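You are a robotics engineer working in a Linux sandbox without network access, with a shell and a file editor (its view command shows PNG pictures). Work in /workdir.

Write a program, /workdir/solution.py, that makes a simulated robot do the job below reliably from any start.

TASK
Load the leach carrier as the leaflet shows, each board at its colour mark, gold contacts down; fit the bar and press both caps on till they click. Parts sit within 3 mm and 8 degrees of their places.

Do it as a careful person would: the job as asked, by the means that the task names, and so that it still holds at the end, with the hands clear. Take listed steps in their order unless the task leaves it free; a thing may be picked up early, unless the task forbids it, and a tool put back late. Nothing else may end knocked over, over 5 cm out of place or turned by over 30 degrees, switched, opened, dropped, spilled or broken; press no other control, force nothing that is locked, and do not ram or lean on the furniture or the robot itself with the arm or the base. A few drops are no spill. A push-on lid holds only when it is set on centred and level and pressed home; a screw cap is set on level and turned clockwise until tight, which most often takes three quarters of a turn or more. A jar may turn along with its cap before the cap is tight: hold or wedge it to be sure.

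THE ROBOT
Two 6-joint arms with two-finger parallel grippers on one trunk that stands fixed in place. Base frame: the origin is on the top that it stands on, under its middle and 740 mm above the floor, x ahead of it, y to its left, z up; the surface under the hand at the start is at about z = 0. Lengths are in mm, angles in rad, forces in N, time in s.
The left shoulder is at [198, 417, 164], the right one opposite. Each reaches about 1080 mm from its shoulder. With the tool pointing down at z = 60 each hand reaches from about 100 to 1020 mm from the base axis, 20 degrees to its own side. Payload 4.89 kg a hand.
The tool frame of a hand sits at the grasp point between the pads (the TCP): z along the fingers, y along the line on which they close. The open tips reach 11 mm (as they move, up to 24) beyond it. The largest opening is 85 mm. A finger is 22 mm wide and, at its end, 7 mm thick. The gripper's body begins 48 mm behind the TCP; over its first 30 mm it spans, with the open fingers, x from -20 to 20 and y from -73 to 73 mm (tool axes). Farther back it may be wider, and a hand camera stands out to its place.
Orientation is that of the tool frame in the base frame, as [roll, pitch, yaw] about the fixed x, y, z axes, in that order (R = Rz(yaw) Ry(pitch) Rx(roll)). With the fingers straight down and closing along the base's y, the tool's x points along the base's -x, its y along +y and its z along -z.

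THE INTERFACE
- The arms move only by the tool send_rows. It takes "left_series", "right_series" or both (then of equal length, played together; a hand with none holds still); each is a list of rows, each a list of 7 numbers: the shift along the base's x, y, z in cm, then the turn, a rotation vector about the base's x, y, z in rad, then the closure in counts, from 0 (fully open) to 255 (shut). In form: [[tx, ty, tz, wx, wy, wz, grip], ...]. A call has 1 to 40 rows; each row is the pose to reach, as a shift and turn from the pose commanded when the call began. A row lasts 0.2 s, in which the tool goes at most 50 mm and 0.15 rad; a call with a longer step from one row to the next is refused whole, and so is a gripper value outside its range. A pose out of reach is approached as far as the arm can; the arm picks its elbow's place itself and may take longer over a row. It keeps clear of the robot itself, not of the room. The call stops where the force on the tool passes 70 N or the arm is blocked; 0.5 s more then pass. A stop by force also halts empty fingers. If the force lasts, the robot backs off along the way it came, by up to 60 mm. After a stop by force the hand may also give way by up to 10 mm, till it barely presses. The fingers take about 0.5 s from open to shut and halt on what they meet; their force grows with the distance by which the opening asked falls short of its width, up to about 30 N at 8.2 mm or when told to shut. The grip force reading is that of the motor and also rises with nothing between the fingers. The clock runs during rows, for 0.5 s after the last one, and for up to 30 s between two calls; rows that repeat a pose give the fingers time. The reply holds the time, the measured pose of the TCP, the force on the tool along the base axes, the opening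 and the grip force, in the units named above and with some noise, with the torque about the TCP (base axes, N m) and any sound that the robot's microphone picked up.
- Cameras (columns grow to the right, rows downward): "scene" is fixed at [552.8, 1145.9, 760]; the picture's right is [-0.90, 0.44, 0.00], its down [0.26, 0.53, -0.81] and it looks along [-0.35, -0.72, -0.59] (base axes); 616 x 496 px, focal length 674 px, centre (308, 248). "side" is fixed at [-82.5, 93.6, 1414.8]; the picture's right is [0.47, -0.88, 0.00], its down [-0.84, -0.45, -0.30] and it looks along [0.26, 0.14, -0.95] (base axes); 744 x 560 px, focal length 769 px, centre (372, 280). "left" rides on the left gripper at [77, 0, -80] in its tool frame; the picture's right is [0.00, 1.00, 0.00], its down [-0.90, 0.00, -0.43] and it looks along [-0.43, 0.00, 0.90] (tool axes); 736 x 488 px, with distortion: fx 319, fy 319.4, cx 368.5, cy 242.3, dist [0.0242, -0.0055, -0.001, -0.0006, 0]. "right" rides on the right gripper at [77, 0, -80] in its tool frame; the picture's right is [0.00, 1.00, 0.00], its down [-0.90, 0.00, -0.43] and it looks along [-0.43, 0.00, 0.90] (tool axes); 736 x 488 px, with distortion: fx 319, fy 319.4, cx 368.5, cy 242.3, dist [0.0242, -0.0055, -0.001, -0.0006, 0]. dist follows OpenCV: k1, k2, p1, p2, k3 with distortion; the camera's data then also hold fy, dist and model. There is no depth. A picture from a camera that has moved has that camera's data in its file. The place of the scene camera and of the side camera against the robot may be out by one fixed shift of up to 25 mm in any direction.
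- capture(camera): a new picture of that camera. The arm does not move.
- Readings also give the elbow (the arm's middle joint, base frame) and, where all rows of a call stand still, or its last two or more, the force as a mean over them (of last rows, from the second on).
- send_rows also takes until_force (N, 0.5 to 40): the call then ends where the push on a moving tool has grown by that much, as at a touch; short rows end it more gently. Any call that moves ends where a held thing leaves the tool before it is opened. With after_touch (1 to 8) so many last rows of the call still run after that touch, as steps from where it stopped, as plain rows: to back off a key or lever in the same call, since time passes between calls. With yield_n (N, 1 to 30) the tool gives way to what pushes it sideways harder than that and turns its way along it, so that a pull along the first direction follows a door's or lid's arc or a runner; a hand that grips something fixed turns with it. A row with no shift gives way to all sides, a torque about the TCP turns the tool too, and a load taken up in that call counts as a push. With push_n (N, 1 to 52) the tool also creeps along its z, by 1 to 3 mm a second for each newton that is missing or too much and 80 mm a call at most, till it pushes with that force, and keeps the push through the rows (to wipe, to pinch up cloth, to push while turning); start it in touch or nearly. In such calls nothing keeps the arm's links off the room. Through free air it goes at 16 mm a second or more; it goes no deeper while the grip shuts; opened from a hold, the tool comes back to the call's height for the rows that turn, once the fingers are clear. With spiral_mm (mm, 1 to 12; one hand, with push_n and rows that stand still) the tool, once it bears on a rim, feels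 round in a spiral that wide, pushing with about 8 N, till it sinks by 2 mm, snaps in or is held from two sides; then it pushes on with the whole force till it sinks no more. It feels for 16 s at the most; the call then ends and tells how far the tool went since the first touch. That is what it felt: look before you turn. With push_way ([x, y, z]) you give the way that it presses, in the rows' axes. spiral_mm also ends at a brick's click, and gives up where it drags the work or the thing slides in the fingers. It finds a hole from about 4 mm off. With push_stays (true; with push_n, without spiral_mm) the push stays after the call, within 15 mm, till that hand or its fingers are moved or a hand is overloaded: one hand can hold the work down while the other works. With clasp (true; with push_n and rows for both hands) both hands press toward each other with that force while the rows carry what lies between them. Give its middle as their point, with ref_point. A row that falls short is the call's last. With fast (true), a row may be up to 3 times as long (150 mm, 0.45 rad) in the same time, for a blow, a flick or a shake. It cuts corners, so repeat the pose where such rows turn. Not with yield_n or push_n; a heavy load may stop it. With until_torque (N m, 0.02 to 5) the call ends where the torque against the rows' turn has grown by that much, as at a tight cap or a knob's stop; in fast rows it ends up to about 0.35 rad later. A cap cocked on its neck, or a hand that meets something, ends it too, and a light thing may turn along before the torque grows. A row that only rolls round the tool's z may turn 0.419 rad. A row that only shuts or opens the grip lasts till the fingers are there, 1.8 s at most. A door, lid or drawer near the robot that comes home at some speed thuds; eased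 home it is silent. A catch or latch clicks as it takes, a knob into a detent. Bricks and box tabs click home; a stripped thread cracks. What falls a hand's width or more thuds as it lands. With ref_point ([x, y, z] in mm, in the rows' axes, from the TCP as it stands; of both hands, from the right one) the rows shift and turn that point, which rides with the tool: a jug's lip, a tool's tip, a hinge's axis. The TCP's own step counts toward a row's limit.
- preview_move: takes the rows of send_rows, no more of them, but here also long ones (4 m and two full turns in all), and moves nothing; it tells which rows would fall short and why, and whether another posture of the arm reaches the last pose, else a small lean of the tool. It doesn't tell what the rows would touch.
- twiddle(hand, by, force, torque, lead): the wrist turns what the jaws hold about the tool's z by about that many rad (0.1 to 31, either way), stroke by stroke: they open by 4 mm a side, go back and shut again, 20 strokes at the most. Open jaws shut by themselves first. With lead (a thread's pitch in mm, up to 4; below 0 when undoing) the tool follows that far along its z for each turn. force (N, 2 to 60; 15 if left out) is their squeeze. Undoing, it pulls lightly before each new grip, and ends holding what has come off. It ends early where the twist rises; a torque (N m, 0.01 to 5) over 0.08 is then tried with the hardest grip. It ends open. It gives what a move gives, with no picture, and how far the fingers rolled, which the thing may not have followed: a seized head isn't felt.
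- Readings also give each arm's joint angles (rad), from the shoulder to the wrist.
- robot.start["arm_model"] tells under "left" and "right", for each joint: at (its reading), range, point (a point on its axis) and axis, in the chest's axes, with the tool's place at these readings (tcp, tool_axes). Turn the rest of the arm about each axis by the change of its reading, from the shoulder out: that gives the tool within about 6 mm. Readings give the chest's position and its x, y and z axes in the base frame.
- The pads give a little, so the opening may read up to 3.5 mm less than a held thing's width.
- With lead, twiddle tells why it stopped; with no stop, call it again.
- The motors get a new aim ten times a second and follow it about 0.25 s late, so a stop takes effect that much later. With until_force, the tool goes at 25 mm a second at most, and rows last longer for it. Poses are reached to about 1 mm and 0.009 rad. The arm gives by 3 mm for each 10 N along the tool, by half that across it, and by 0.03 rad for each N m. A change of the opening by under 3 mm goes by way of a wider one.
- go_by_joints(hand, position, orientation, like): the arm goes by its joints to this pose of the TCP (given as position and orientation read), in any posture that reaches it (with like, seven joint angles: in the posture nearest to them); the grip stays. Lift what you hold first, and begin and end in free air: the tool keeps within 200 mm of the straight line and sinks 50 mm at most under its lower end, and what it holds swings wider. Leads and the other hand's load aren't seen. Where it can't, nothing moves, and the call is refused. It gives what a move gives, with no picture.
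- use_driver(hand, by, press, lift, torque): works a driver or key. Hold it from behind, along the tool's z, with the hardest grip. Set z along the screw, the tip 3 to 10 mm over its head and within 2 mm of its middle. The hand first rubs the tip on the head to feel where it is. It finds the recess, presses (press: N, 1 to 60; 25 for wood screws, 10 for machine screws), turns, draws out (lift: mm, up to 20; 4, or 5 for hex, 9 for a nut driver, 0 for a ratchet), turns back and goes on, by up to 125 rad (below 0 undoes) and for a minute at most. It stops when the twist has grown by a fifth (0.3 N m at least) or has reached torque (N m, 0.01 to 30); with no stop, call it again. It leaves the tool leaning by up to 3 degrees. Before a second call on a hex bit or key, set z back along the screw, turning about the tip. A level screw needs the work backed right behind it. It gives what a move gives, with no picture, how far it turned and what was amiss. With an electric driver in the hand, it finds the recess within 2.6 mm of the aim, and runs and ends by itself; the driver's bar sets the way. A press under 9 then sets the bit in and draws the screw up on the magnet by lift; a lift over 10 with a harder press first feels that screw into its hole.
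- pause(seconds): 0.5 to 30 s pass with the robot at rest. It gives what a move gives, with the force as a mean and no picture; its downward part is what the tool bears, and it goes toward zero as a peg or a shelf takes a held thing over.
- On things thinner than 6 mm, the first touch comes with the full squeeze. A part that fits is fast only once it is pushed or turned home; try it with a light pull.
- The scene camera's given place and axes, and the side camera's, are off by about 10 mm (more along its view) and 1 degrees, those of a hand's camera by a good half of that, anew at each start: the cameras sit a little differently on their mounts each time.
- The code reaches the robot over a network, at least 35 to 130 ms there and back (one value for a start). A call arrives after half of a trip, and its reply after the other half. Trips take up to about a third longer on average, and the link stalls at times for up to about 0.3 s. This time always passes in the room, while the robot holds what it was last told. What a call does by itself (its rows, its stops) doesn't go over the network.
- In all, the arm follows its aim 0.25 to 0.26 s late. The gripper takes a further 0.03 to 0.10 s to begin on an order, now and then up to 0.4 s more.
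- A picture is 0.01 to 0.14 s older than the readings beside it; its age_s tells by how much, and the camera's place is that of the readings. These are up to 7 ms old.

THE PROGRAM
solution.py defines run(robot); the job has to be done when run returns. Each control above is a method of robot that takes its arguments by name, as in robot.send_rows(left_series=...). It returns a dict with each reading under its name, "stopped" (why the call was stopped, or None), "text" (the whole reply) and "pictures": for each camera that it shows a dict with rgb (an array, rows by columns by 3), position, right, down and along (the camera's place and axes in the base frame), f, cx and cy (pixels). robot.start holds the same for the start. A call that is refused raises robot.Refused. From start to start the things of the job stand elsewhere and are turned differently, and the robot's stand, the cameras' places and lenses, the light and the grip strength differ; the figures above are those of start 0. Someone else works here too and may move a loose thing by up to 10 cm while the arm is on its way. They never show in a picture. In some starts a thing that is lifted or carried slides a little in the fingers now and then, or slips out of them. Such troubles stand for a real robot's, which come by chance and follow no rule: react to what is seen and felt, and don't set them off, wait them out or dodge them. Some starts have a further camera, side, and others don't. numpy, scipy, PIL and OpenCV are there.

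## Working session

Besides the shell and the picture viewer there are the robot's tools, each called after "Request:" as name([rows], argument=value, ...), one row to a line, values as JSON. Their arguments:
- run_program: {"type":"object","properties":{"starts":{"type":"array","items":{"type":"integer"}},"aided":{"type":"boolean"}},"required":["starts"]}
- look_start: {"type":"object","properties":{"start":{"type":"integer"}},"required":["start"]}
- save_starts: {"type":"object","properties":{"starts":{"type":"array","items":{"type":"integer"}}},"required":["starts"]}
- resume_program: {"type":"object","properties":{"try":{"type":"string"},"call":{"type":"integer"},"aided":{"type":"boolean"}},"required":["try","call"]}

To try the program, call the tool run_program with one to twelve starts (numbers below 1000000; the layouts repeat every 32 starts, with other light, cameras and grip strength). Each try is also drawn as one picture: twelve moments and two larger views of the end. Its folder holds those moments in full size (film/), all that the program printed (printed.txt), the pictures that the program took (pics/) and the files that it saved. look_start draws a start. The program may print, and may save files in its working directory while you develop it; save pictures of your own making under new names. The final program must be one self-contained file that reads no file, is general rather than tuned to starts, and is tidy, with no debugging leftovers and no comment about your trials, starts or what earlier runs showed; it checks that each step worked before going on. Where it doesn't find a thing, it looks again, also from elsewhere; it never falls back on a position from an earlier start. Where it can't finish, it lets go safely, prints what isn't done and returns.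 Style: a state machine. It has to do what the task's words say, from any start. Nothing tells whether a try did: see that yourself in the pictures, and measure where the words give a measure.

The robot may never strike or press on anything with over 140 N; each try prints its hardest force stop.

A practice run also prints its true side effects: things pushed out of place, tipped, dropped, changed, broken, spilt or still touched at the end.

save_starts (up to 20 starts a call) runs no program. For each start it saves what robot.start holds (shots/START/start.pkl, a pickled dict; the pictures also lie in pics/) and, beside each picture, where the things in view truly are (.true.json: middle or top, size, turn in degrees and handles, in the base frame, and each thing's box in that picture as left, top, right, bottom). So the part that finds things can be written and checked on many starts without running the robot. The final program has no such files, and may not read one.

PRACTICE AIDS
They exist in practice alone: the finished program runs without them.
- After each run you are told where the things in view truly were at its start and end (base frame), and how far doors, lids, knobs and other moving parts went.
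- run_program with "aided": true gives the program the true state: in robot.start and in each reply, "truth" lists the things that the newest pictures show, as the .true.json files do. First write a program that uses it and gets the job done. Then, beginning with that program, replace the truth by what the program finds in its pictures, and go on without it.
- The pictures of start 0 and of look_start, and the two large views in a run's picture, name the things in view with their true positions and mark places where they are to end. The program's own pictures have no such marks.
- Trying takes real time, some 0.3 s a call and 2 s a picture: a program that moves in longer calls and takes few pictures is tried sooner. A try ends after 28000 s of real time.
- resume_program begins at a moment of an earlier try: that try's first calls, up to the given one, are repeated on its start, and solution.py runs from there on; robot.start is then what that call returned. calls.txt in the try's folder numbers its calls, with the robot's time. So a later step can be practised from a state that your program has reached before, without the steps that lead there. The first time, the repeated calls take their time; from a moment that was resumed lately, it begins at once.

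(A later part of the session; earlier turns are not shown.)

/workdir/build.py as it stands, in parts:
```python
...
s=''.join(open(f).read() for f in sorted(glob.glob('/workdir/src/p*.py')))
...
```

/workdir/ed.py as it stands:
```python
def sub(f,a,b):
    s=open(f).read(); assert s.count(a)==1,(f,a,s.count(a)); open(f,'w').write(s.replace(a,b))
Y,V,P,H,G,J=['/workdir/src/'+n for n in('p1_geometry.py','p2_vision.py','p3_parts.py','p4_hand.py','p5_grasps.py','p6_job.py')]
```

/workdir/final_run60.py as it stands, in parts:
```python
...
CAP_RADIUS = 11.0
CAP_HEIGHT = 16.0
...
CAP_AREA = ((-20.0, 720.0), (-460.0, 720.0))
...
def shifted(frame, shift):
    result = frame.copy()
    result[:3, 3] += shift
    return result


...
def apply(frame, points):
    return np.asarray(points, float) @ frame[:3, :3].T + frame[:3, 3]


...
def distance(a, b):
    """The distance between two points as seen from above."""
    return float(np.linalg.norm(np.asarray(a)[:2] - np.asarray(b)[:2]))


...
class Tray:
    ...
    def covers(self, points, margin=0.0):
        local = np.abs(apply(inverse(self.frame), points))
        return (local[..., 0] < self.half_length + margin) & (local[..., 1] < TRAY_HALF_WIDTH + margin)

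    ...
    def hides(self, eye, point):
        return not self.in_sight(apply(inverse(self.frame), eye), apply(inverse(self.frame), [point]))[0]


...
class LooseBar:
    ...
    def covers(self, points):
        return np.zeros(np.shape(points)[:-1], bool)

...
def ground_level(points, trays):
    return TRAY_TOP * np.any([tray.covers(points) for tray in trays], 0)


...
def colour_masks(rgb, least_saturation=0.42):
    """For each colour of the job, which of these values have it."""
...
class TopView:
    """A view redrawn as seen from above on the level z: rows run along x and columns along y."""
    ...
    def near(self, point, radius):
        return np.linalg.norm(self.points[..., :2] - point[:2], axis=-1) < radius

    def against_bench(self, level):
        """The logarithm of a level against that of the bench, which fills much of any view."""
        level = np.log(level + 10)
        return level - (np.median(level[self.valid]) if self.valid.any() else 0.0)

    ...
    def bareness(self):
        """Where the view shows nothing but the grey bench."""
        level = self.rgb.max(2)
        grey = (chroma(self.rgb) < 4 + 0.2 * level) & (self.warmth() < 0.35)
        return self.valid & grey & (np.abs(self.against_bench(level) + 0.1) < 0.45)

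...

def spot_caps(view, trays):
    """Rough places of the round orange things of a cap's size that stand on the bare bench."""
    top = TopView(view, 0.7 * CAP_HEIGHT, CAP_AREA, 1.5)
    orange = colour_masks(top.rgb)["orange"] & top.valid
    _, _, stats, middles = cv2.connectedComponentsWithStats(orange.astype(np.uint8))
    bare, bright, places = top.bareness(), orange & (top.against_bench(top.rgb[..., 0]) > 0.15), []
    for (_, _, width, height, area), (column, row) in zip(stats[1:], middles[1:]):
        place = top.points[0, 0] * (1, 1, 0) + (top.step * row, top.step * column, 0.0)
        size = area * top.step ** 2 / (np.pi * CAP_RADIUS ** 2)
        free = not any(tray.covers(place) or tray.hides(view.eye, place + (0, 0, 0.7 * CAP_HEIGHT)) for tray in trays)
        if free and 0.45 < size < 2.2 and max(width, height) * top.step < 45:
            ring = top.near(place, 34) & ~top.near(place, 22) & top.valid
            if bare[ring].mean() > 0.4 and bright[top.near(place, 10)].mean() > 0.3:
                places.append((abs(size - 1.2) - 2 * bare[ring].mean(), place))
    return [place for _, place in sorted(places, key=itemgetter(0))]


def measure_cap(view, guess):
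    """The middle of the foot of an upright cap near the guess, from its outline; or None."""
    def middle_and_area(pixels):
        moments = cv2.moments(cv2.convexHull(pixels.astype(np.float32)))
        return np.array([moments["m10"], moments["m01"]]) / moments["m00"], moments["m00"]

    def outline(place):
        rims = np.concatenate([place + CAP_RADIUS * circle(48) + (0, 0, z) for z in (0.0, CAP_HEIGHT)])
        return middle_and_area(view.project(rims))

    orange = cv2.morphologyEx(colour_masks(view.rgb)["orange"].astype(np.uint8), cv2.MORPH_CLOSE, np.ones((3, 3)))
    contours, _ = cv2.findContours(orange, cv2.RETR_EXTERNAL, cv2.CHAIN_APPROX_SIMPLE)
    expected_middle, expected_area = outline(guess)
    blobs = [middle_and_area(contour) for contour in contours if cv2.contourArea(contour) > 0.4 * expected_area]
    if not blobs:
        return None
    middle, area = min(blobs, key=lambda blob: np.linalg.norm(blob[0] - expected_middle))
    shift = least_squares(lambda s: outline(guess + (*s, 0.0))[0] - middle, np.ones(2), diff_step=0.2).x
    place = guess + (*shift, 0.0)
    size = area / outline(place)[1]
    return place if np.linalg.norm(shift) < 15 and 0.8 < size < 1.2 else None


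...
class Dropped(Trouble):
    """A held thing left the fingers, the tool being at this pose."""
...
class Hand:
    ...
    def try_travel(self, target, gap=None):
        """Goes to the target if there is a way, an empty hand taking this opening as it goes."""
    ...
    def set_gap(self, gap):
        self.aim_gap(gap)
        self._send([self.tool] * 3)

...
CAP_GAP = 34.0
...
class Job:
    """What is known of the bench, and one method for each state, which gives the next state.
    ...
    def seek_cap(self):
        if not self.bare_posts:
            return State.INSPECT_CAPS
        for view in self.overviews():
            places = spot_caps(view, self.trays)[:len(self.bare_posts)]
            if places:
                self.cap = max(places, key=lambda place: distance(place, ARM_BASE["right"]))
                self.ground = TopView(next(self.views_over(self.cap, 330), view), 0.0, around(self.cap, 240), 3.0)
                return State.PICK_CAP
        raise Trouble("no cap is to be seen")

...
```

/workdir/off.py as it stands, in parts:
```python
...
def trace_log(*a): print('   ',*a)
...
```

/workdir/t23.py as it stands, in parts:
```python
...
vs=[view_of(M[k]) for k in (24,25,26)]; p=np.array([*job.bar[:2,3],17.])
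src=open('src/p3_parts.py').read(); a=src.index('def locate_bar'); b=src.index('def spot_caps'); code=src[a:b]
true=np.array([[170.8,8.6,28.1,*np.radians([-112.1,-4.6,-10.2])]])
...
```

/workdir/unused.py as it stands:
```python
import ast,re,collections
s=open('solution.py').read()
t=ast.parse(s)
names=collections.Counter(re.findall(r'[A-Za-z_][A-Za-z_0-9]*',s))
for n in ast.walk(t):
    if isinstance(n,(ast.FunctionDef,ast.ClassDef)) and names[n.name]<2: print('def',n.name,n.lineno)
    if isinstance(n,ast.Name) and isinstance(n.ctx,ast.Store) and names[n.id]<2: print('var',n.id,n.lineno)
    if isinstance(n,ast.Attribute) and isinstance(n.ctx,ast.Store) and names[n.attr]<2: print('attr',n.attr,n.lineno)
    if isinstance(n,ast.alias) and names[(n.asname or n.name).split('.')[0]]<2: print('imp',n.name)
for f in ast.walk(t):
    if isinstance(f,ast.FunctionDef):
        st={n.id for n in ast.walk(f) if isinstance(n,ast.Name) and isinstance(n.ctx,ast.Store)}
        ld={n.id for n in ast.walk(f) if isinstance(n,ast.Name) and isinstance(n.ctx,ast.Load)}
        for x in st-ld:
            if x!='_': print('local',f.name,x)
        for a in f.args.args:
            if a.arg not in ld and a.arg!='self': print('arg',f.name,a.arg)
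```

View /workdir/v/a.png

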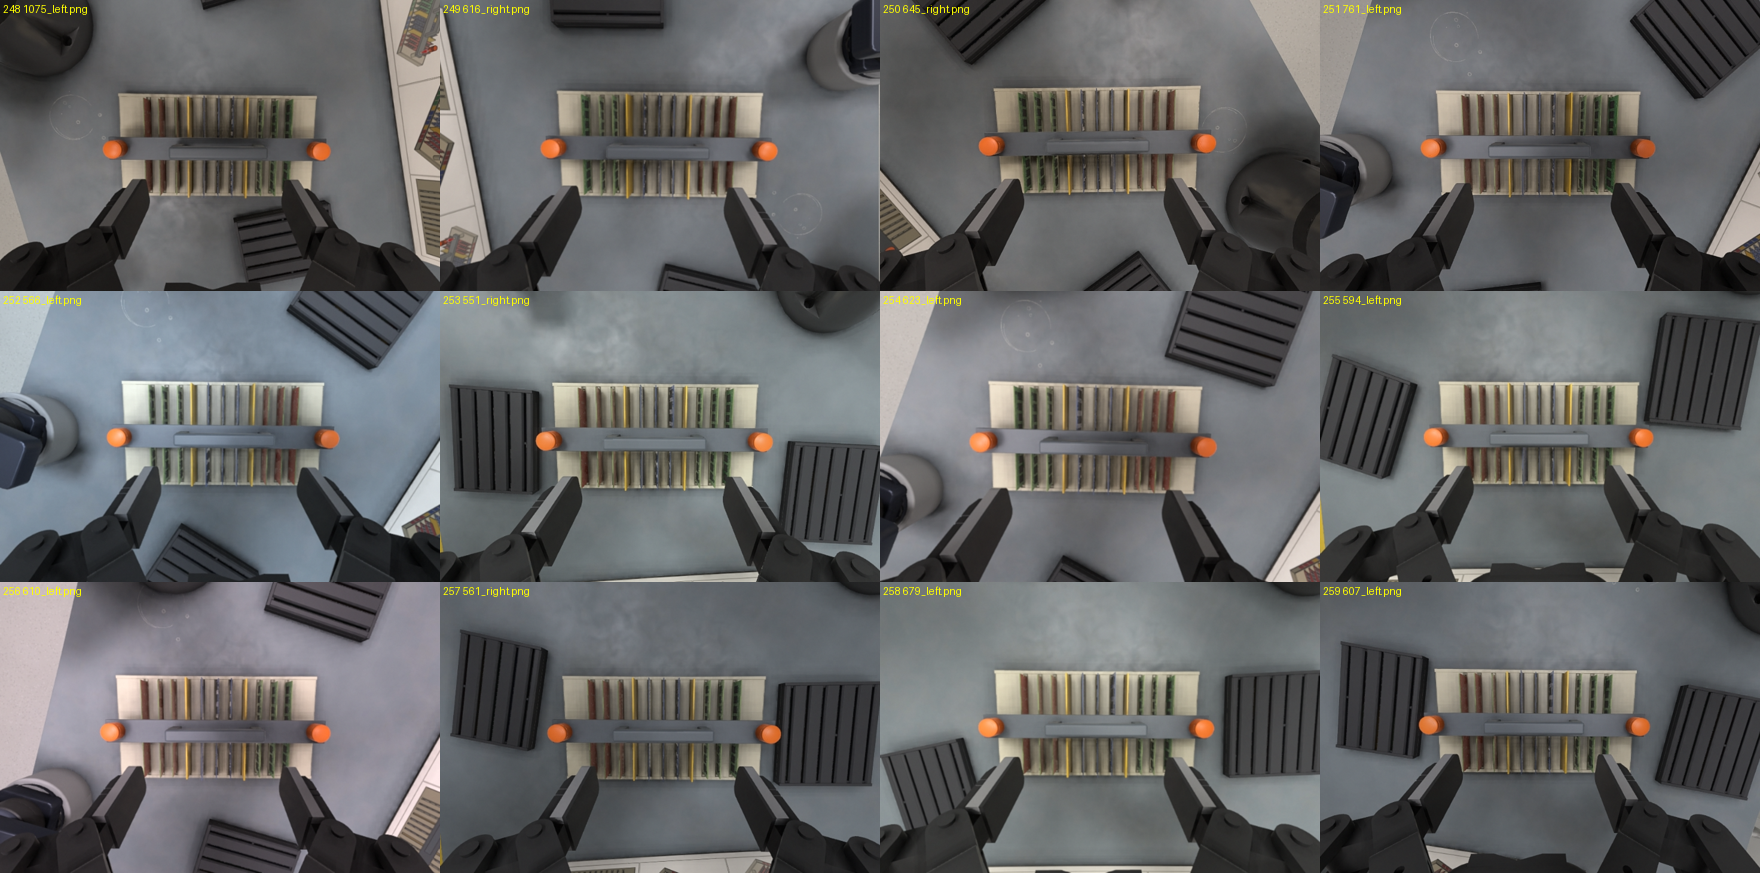

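View /workdir/v/b.png

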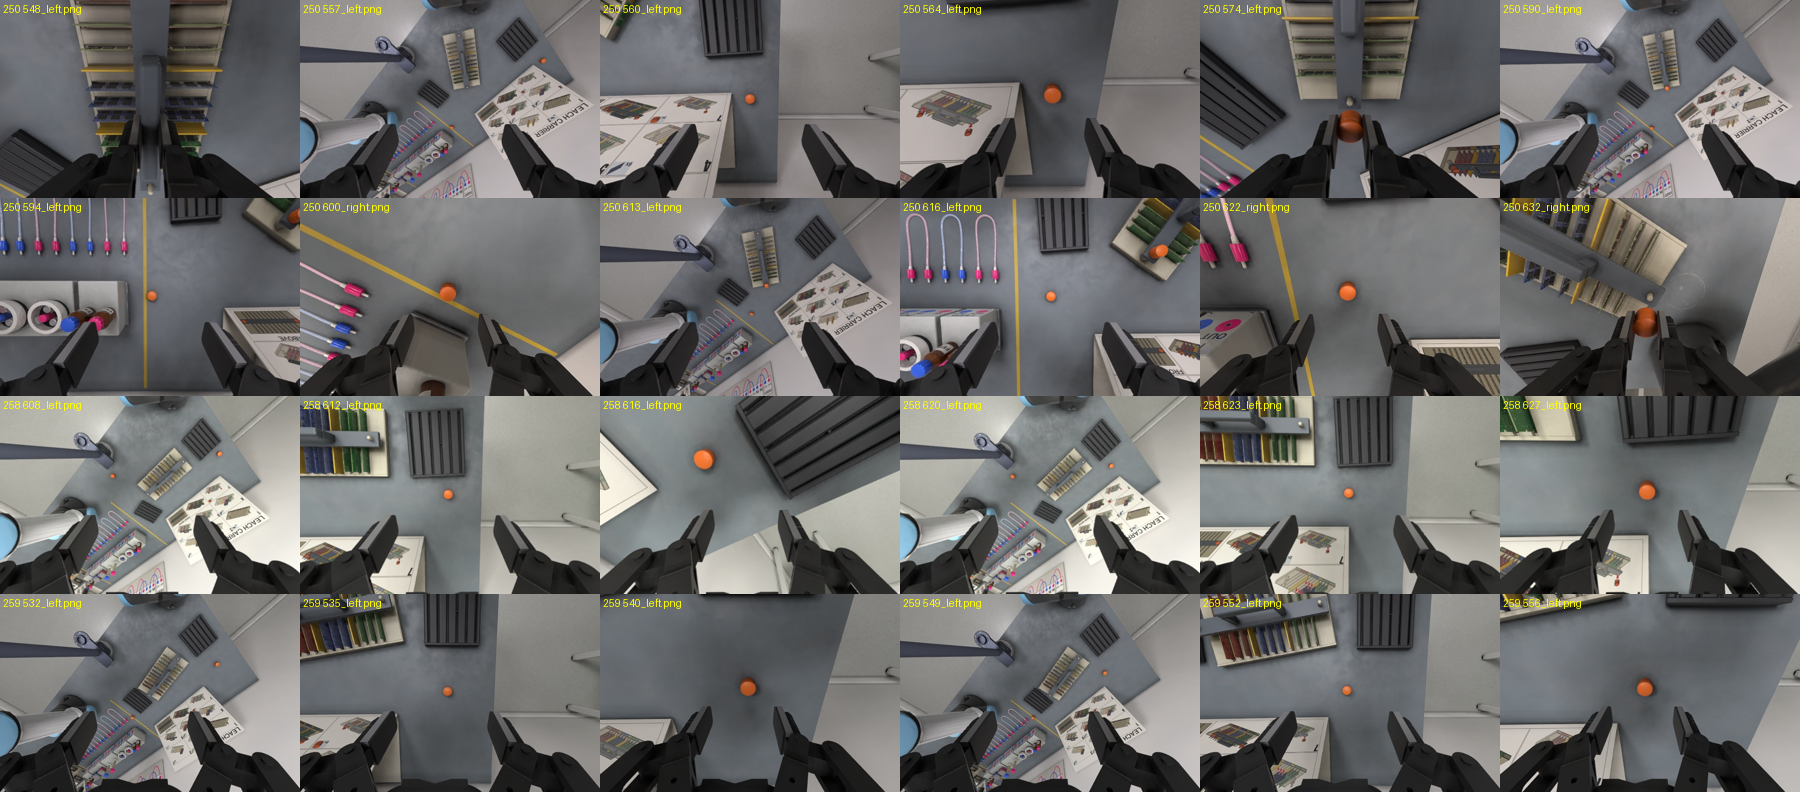

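```bash
cd /workdir; cp -r src src_old60; python3 - <<'E'
p='src/p3_parts.py'; s=open(p).read()
i=s.index('def spot_caps'); j=s.index('def measure_cap')
new='''def spot_caps(view, carrier, racks):
    """Rough places of the round orange things of a cap's size that stand on the bare bench or on a rack."""
    top = TopView(view, 0.7 * CAP_HEIGHT, CAP_AREA, 1.5)
    orange = colour_masks(top.rgb)["orange"] & top.valid
    _, _, stats, middles = cv2.connectedComponentsWithStats(orange.astype(np.uint8))
    bare = top.bareness() | (ground_level(top.points, racks) > 0)
    bright, places = orange & (top.against_bench(top.rgb[..., 0]) > 0.15), []
    for (_, _, width, height, area), (column, row) in zip(stats[1:], middles[1:]):
        middle = top.points[0, 0] + (top.step * row, top.step * column, 0.0)
        size = area * top.step ** 2 / (np.pi * CAP_RADIUS ** 2)
        free = not carrier.covers(middle) and not carrier.hides(view.eye, middle)
        if free and 0.45 < size < 2.2 and max(width, height) * top.step < 45:
            ring = top.near(middle, 34) & ~top.near(middle, 22) & top.valid
            trace_log("cap?", np.round(middle), round(size, 2), round(bare[ring].mean(), 2), round(bright[top.near(middle, 10)].mean(), 2))  #DBG
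            if bare[ring].mean() > 0.4 and bright[top.near(middle, 10)].mean() > 0.3:
                ray = view.eye - middle
                foot = middle * (1, 1, 0) + ray / ray[2] * ground_level(middle, racks)
                places.append((abs(size - 1.2) - 2 * bare[ring].mean(), foot))
    return [place for _, place in sorted(places, key=itemgetter(0))]


'''
open(p,'w').write(s[:i]+new+s[j:])
from ed import *
sub(J,"spot_caps(view, self.trays)","spot_caps(view, self.carrier, self.racks)")
E
cat > e16.py <<'E'

# dev only: let go of each cap twice above the nearest rack
_fit_cap, _drops, _rng = Job.fit_cap, Counter(), np.random.default_rng()
def _dropping_fit_cap(self):
    if _drops[len(self.bare_posts)] < 2:
        _drops[len(self.bare_posts)] += 1
        hand = self.holder
        rack = min(self.racks, key=lambda r: distance(r.centre, hand.tool[:3, 3]))
        spot = apply(rack.frame, (*_rng.uniform(-40, 40, 2), 0))
        if hand.try_travel(shifted(hand.tool, (spot - hand.tool[:3, 3]) * (1, 1, 0))):
            hand.set_gap(CAP_GAP)
            print("LET GO at", np.round(spot), "picked at", np.round(self.cap))
            raise Dropped(hand.tool)
    print("fit cap picked at", np.round(self.cap))
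    return _fit_cap(self)
Job.fit_cap = _dropping_fit_cap
E
cat build.py; grep -n "^class TopView" -A12 solution.py; python3 build.py e16.py; python3 -c "import ast;ast.parse(open('solution.py').read())"; tail -3 solution.py
```

```text
import glob,sys,re
s=''.join(open(f).read() for f in sorted(glob.glob('/workdir/src/p*.py')))
if 'final' in sys.argv:
    s=''.join(l for l in s.splitlines(True) if not l.rstrip().endswith('#DBG'))
    assert 'trace_log' not in s and 'checkpoint' not in s
else:
    s+=open('/workdir/dev_tail.py').read()
    for a in sys.argv[1:]: s+='\n'+open(a).read()
compile(s,'solution.py','exec')
open('/workdir/solution.py','w').write(s); print(len(s.splitlines()),'lines')
471:class TopView:
472-    """A view redrawn as seen from above on the level z: rows run along x and columns along y."""
473-
474-    def __init__(self, view, z, area=WORK_AREA, step=2.0):
475-        xs, ys = np.arange(*area[0], step), np.arange(*area[1], step)
476-        self.step, self.eye = step, view.eye
477-        self.points = lattice(xs, ys, [z]).reshape(len(xs), len(ys), 3)
478-        self.valid = view.shows(self.points, 2.0)
479-        for spot, radius in ((ARM_BASE["left"], 85), (ARM_BASE["right"], 85), (MAST, 55)):
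480-            self.valid &= ~self.near(spot, radius)
481-        pixels_per_step = step * view.lens["f"] / (view.eye[2] - z)
482-        smooth = cv2.GaussianBlur(view.rgb, (0, 0), max(0.4 * pixels_per_step, 0.3))
483-        self.rgb = np.clip(view.sample(self.points, smooth), 0, 255)
2765 lines
    print("fit cap picked at", np.round(self.cap))
    return _fit_cap(self)
Job.fit_cap = _dropping_fit_cap
```

Request:
run_program(starts=[253,255,257,249], aided=true)

```text
start 253: the program ran to its end; ended at 809 s after 602 calls; force stops 0; side effects: none; picture: runs/061_start253/film.png
truly, at the start (base frame, mm): leach carrier middle [272.0, 169.0, 29.0], turned -93.0 degrees; green desktop board middle [372.0, 461.0, 23.0], turned -6.0 degrees; green desktop board middle [364.0, 373.0, 23.0], turned -6.0 degrees; green desktop board middle [269.0, -41.0, 23.0], turned -6.0 degrees; yellow divider middle [366.0, 395.0, 23.0], turned -6.0 degrees; blue laptop board middle [334.0, 442.0, 23.0], turned -6.0 degrees; blue laptop board middle [406.0, 435.0, 23.0], turned -6.0 degrees; blue laptop board middle [235.0, -15.0, 23.0], turned -6.0 degrees; blue laptop board middle [307.0, -23.0, 23.0], turned -6.0 degrees; blue laptop board middle [226.0, -103.0, 23.0], turned -6.0 degrees; blue laptop board middle [298.0, -110.0, 23.0], turned -6.0 degrees; yellow divider middle [267.0, -63.0, 23.0], turned -6.0 degrees; red desktop board middle [374.0, 483.0, 23.0], turned -6.0 degrees; red desktop board middle [368.0, 417.0, 23.0], turned -6.0 degrees; red desktop board middle [264.0, -85.0, 23.0], turned -6.0 degrees; grey clamp bar middle [405.0, 146.0, 24.0], turned -90.0 degrees
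truly, at the end (base frame, mm): leach carrier middle [271.0, 169.0, 29.0], turned -93.0 degrees; green desktop board middle [276.0, 249.0, 23.0], turned -3.0 degrees; green desktop board middle [273.0, 229.0, 23.0], turned -3.0 degrees; green desktop board middle [277.0, 269.0, 23.0], turned -3.0 degrees; yellow divider middle [273.0, 210.0, 23.0], turned 177.0 degrees; blue laptop board middle [307.0, 167.0, 23.0], turned -3.0 degrees; blue laptop board middle [307.0, 187.0, 23.0], turned -3.0 degrees; blue laptop board middle [305.0, 147.0, 23.0], turned -3.0 degrees; blue laptop board middle [235.0, 191.0, 23.0], turned -3.0 degrees; blue laptop board middle [235.0, 151.0, 23.0], turned -3.0 degrees; blue laptop board middle [236.0, 172.0, 23.0], turned -3.0 degrees; yellow divider middle [269.0, 130.0, 23.0], turned -3.0 degrees; red desktop board middle [268.0, 109.0, 23.0], turned -3.0 degrees; red desktop board middle [267.0, 90.0, 23.0], turned -3.0 degrees; red desktop board middle [265.0, 69.0, 23.0], turned -3.0 degrees; grey clamp bar middle [271.0, 168.0, 63.0], turned -93.0 degrees
LET GO at [339. 440.   0.] picked at [452. 200.   0.]
FIT_CAP: a part slipped out of the fingers
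LET GO at [338. 422.   0.] picked at [335. 430.  17.]
FIT_CAP: a part slipped out of the fingers
fit cap picked at [339. 425.  17.]
LET GO at [275. -81.   0.] picked at [ 177. -168.    0.]
FIT_CAP: a part slipped out of the fingers
LET GO at [299. -70.   0.] picked at [275. -81.  17.]
FIT_CAP: a part slipped out of the fingers
PICK_CAP: a cap is not where it was
fit cap picked at [291. -38.  17.]
The carrier is loaded and closed.
calls 602 pics 90 real 1106

start 255: the program ran to its end; ended at 892 s after 639 calls; force stops 0; side effects: none; picture: runs/061_start255/film.png
truly, at the start (base frame, mm): leach carrier middle [335.0, 121.0, 29.0], turned -90.0 degrees; green desktop board middle [249.0, 386.0, 23.0], turned -6.0 degrees; green desktop board middle [241.0, 298.0, 23.0], turned -6.0 degrees; green desktop board middle [321.0, -118.0, 23.0], turned -20.0 degrees; yellow divider middle [243.0, 320.0, 23.0], turned -6.0 degrees; blue laptop board middle [211.0, 367.0, 23.0], turned -6.0 degrees; blue laptop board middle [283.0, 360.0, 23.0], turned -6.0 degrees; blue laptop board middle [295.0, -85.0, 23.0], turned -20.0 degrees; blue laptop board middle [363.0, -109.0, 23.0], turned -20.0 degrees; blue laptop board middle [265.0, -168.0, 23.0], turned -20.0 degrees; blue laptop board middle [333.0, -192.0, 23.0], turned -20.0 degrees; yellow divider middle [314.0, -139.0, 23.0], turned -20.0 degrees; red desktop board middle [251.0, 408.0, 23.0], turned -6.0 degrees; red desktop board middle [245.0, 342.0, 23.0], turned -6.0 degrees; red desktop board middle [306.0, -159.0, 23.0], turned -20.0 degrees; grey clamp bar middle [465.0, 164.0, 24.0], turned 82.0 degrees
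truly, at the end (base frame, mm): leach carrier middle [335.0, 121.0, 29.0], turned -90.0 degrees; green desktop board middle [335.0, 201.0, 23.0], turned 0.0 degrees; green desktop board middle [335.0, 181.0, 23.0], turned 0.0 degrees; green desktop board middle [335.0, 221.0, 23.0], turned 0.0 degrees; yellow divider middle [336.0, 80.0, 23.0], turned -180.0 degrees; blue laptop board middle [298.0, 120.0, 23.0], turned 0.0 degrees; blue laptop board middle [298.0, 140.0, 23.0], turned 0.0 degrees; blue laptop board middle [371.0, 121.0, 23.0], turned 0.0 degrees; blue laptop board middle [372.0, 101.0, 23.0], turned 0.0 degrees; blue laptop board middle [300.0, 100.0, 23.0], turned 0.0 degrees; blue laptop board middle [371.0, 141.0, 23.0], turned 0.0 degrees; yellow divider middle [334.0, 160.0, 23.0], turned -180.0 degrees; red desktop board middle [336.0, 60.0, 23.0], turned 0.0 degrees; red desktop board middle [336.0, 40.0, 23.0], turned 0.0 degrees; red desktop board middle [335.0, 21.0, 23.0], turned 0.0 degrees; grey clamp bar middle [336.0, 121.0, 63.0], turned 90.0 degrees
LET GO at [270. 316.   0.] picked at [187. 139.   0.]
FIT_CAP: a part slipped out of the fingers
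LET GO at [221. 393.   0.] picked at [268. 304.  17.]
FIT_CAP: a part slipped out of the fingers
fit cap picked at [224. 393.  17.]
LET GO at [ 330. -160.    0.] picked at [ 444. -174.    0.]
FIT_CAP: a part slipped out of the fingers
LET GO at [ 314. -106.    0.] picked at [ 332. -160.   17.]
FIT_CAP: a part slipped out of the fingers
fit cap picked at [ 315. -104.   17.]
The carrier is loaded and closed.
calls 639 pics 89 real 1183

start 257: the program ran to its end; ended at 768 s after 592 calls; force stops 0; side effects: none; picture: runs/061_start257/film.png
truly, at the start (base frame, mm): leach carrier middle [328.0, 133.0, 29.0], turned -89.0 degrees; green desktop board middle [331.0, 401.0, 23.0], turned 1.0 degrees; green desktop board middle [333.0, 313.0, 23.0], turned 1.0 degrees; green desktop board middle [283.0, -88.0, 23.0], turned -11.0 degrees; yellow divider middle [332.0, 335.0, 23.0], turned 1.0 degrees; blue laptop board middle [295.0, 378.0, 23.0], turned 1.0 degrees; blue laptop board middle [367.0, 380.0, 23.0], turned 1.0 degrees; blue laptop board middle [252.0, -60.0, 23.0], turned -11.0 degrees; blue laptop board middle [323.0, -73.0, 23.0], turned -11.0 degrees; blue laptop board middle [236.0, -147.0, 23.0], turned -11.0 degrees; blue laptop board middle [306.0, -160.0, 23.0], turned -11.0 degrees; yellow divider middle [279.0, -110.0, 23.0], turned -11.0 degrees; red desktop board middle [330.0, 423.0, 23.0], turned 1.0 degrees; red desktop board middle [332.0, 357.0, 23.0], turned 1.0 degrees; red desktop board middle [275.0, -132.0, 23.0], turned -11.0 degrees; grey clamp bar middle [460.0, 123.0, 24.0], turned -84.0 degrees
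truly, at the end (base frame, mm): leach carrier middle [327.0, 134.0, 29.0], turned -89.0 degrees; green desktop board middle [326.0, 213.0, 23.0], turned 1.0 degrees; green desktop board middle [325.0, 194.0, 23.0], turned 1.0 degrees; green desktop board middle [326.0, 235.0, 23.0], turned 1.0 degrees; yellow divider middle [326.0, 174.0, 23.0], turned 1.0 degrees; blue laptop board middle [364.0, 135.0, 23.0], turned 1.0 degrees; blue laptop board middle [362.0, 155.0, 23.0], turned 1.0 degrees; blue laptop board middle [364.0, 115.0, 23.0], turned 1.0 degrees; blue laptop board middle [291.0, 154.0, 23.0], turned 1.0 degrees; blue laptop board middle [292.0, 114.0, 23.0], turned 1.0 degrees; blue laptop board middle [291.0, 134.0, 23.0], turned 1.0 degrees; yellow divider middle [327.0, 95.0, 23.0], turned 1.0 degrees; red desktop board middle [327.0, 74.0, 23.0], turned 1.0 degrees; red desktop board middle [328.0, 54.0, 23.0], turned 1.0 degrees; red desktop board middle [328.0, 35.0, 23.0], turned 1.0 degrees; grey clamp bar middle [327.0, 135.0, 63.0], turned -89.0 degrees
LET GO at [357. 358.   0.] picked at [465. 437.   0.]
FIT_CAP: a part slipped out of the fingers
LET GO at [369. 407.   0.] picked at [356. 358.  17.]
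FIT_CAP: a part slipped out of the fingers
fit cap picked at [367. 394.  17.]
LET GO at [251. -78.   0.] picked at [ 211. -217.    0.]
FIT_CAP: a part slipped out of the fingers
LET GO at [ 285. -134.    0.] picked at [248. -79.  17.]
FIT_CAP: a part slipped out of the fingers
fit cap picked at [ 283. -133.   17.]
The carrier is loaded and closed.
calls 592 pics 90 real 1061

start 249: the program ran to its end; ended at 915 s after 681 calls; force stops 0; side effects: none; picture: runs/061_start249/film.png
truly, at the start (base frame, mm): leach carrier middle [272.0, 97.0, 29.0], turned 173.0 degrees; green desktop board middle [250.0, 409.0, 23.0], turned -21.0 degrees; green desktop board middle [219.0, 326.0, 23.0], turned -21.0 degrees; green desktop board middle [317.0, -112.0, 23.0], turned -6.0 degrees; yellow divider middle [227.0, 347.0, 23.0], turned -21.0 degrees; blue laptop board middle [209.0, 401.0, 23.0], turned -21.0 degrees; blue laptop board middle [276.0, 375.0, 23.0], turned -21.0 degrees; blue laptop board middle [284.0, -86.0, 23.0], turned -6.0 degrees; blue laptop board middle [356.0, -94.0, 23.0], turned -6.0 degrees; blue laptop board middle [274.0, -174.0, 23.0], turned -6.0 degrees; blue laptop board middle [346.0, -182.0, 23.0], turned -6.0 degrees; yellow divider middle [315.0, -134.0, 23.0], turned -6.0 degrees; red desktop board middle [258.0, 429.0, 23.0], turned -21.0 degrees; red desktop board middle [235.0, 368.0, 23.0], turned -21.0 degrees; red desktop board middle [312.0, -156.0, 23.0], turned -6.0 degrees; grey clamp bar middle [457.0, 129.0, 24.0], turned -91.0 degrees
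truly, at the end (base frame, mm): leach carrier middle [273.0, 97.0, 29.0], turned 173.0 degrees; green desktop board middle [331.0, 90.0, 23.0], turned -97.0 degrees; green desktop board middle [352.0, 86.0, 23.0], turned -97.0 degrees; green desktop board middle [372.0, 84.0, 23.0], turned -97.0 degrees; yellow divider middle [312.0, 91.0, 23.0], turned 83.0 degrees; blue laptop board middle [257.0, 135.0, 23.0], turned -97.0 degrees; blue laptop board middle [277.0, 132.0, 23.0], turned -97.0 degrees; blue laptop board middle [297.0, 131.0, 23.0], turned -97.0 degrees; blue laptop board middle [248.0, 64.0, 23.0], turned -97.0 degrees; blue laptop board middle [268.0, 61.0, 23.0], turned -97.0 degrees; blue laptop board middle [288.0, 59.0, 23.0], turned -97.0 degrees; yellow divider middle [232.0, 101.0, 23.0], turned -97.0 degrees; red desktop board middle [193.0, 107.0, 23.0], turned -97.0 degrees; red desktop board middle [213.0, 104.0, 23.0], turned -97.0 degrees; red desktop board middle [173.0, 110.0, 23.0], turned -97.0 degrees; grey clamp bar middle [273.0, 97.0, 63.0], turned -7.0 degrees
LET GO at [256. 342.   0.] picked at [397. 245.   0.]
FIT_CAP: a part slipped out of the fingers
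LET GO at [265. 392.   0.] picked at [257. 343.  17.]
FIT_CAP: a part slipped out of the fingers
fit cap picked at [263. 392.  17.]
LET GO at [ 297. -127.    0.] picked at [ 209. -236.    0.]
FIT_CAP: a part slipped out of the fingers
LET GO at [ 324. -124.    0.] picked at [ 289. -131.   17.]
FIT_CAP: a part slipped out of the fingers
fit cap picked at [ 317. -120.   17.]
The carrier is loaded and closed.
calls 681 pics 95 real 1269
```

```bash
cd /workdir && python3 build.py final && wc -l solution.py && awk 'length>120' solution.py | head && python3 unused.py | grep -v ^def | head; grep -n "DBG\|trace_log\|truth\|open(" solution.py | head; diff solution.py final_run60.py
```

```text
2627 lines
2627 solution.py
arg judge _
1146,1147c1146,1147
< def spot_caps(view, carrier, racks):
<     """Rough places of the round orange things of a cap's size that stand on the bare bench or on a rack."""
---
> def spot_caps(view, trays):
>     """Rough places of the round orange things of a cap's size that stand on the bare bench."""
1151,1152c1151
<     bare = top.bareness() | (ground_level(top.points, racks) > 0)
<     bright, places = orange & (top.against_bench(top.rgb[..., 0]) > 0.15), []
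---
>     bare, bright, places = top.bareness(), orange & (top.against_bench(top.rgb[..., 0]) > 0.15), []
1154c1153
<         middle = top.points[0, 0] + (top.step * row, top.step * column, 0.0)
---
>         place = top.points[0, 0] * (1, 1, 0) + (top.step * row, top.step * column, 0.0)
1156c1155
<         free = not carrier.covers(middle) and not carrier.hides(view.eye, middle)
---
>         free = not any(tray.covers(place) or tray.hides(view.eye, place + (0, 0, 0.7 * CAP_HEIGHT)) for tray in trays)
1158,1162c1157,1159
<             ring = top.near(middle, 34) & ~top.near(middle, 22) & top.valid
<             if bare[ring].mean() > 0.4 and bright[top.near(middle, 10)].mean() > 0.3:
<                 ray = view.eye - middle
<                 foot = middle * (1, 1, 0) + ray / ray[2] * ground_level(middle, racks)
<                 places.append((abs(size - 1.2) - 2 * bare[ring].mean(), foot))
---
>             ring = top.near(place, 34) & ~top.near(place, 22) & top.valid
>             if bare[ring].mean() > 0.4 and bright[top.near(place, 10)].mean() > 0.3:
>                 places.append((abs(size - 1.2) - 2 * bare[ring].mean(), place))
2488c2485
<             places = spot_caps(view, self.carrier, self.racks)[:len(self.bare_posts)]
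---
>             places = spot_caps(view, self.trays)[:len(self.bare_posts)]
```

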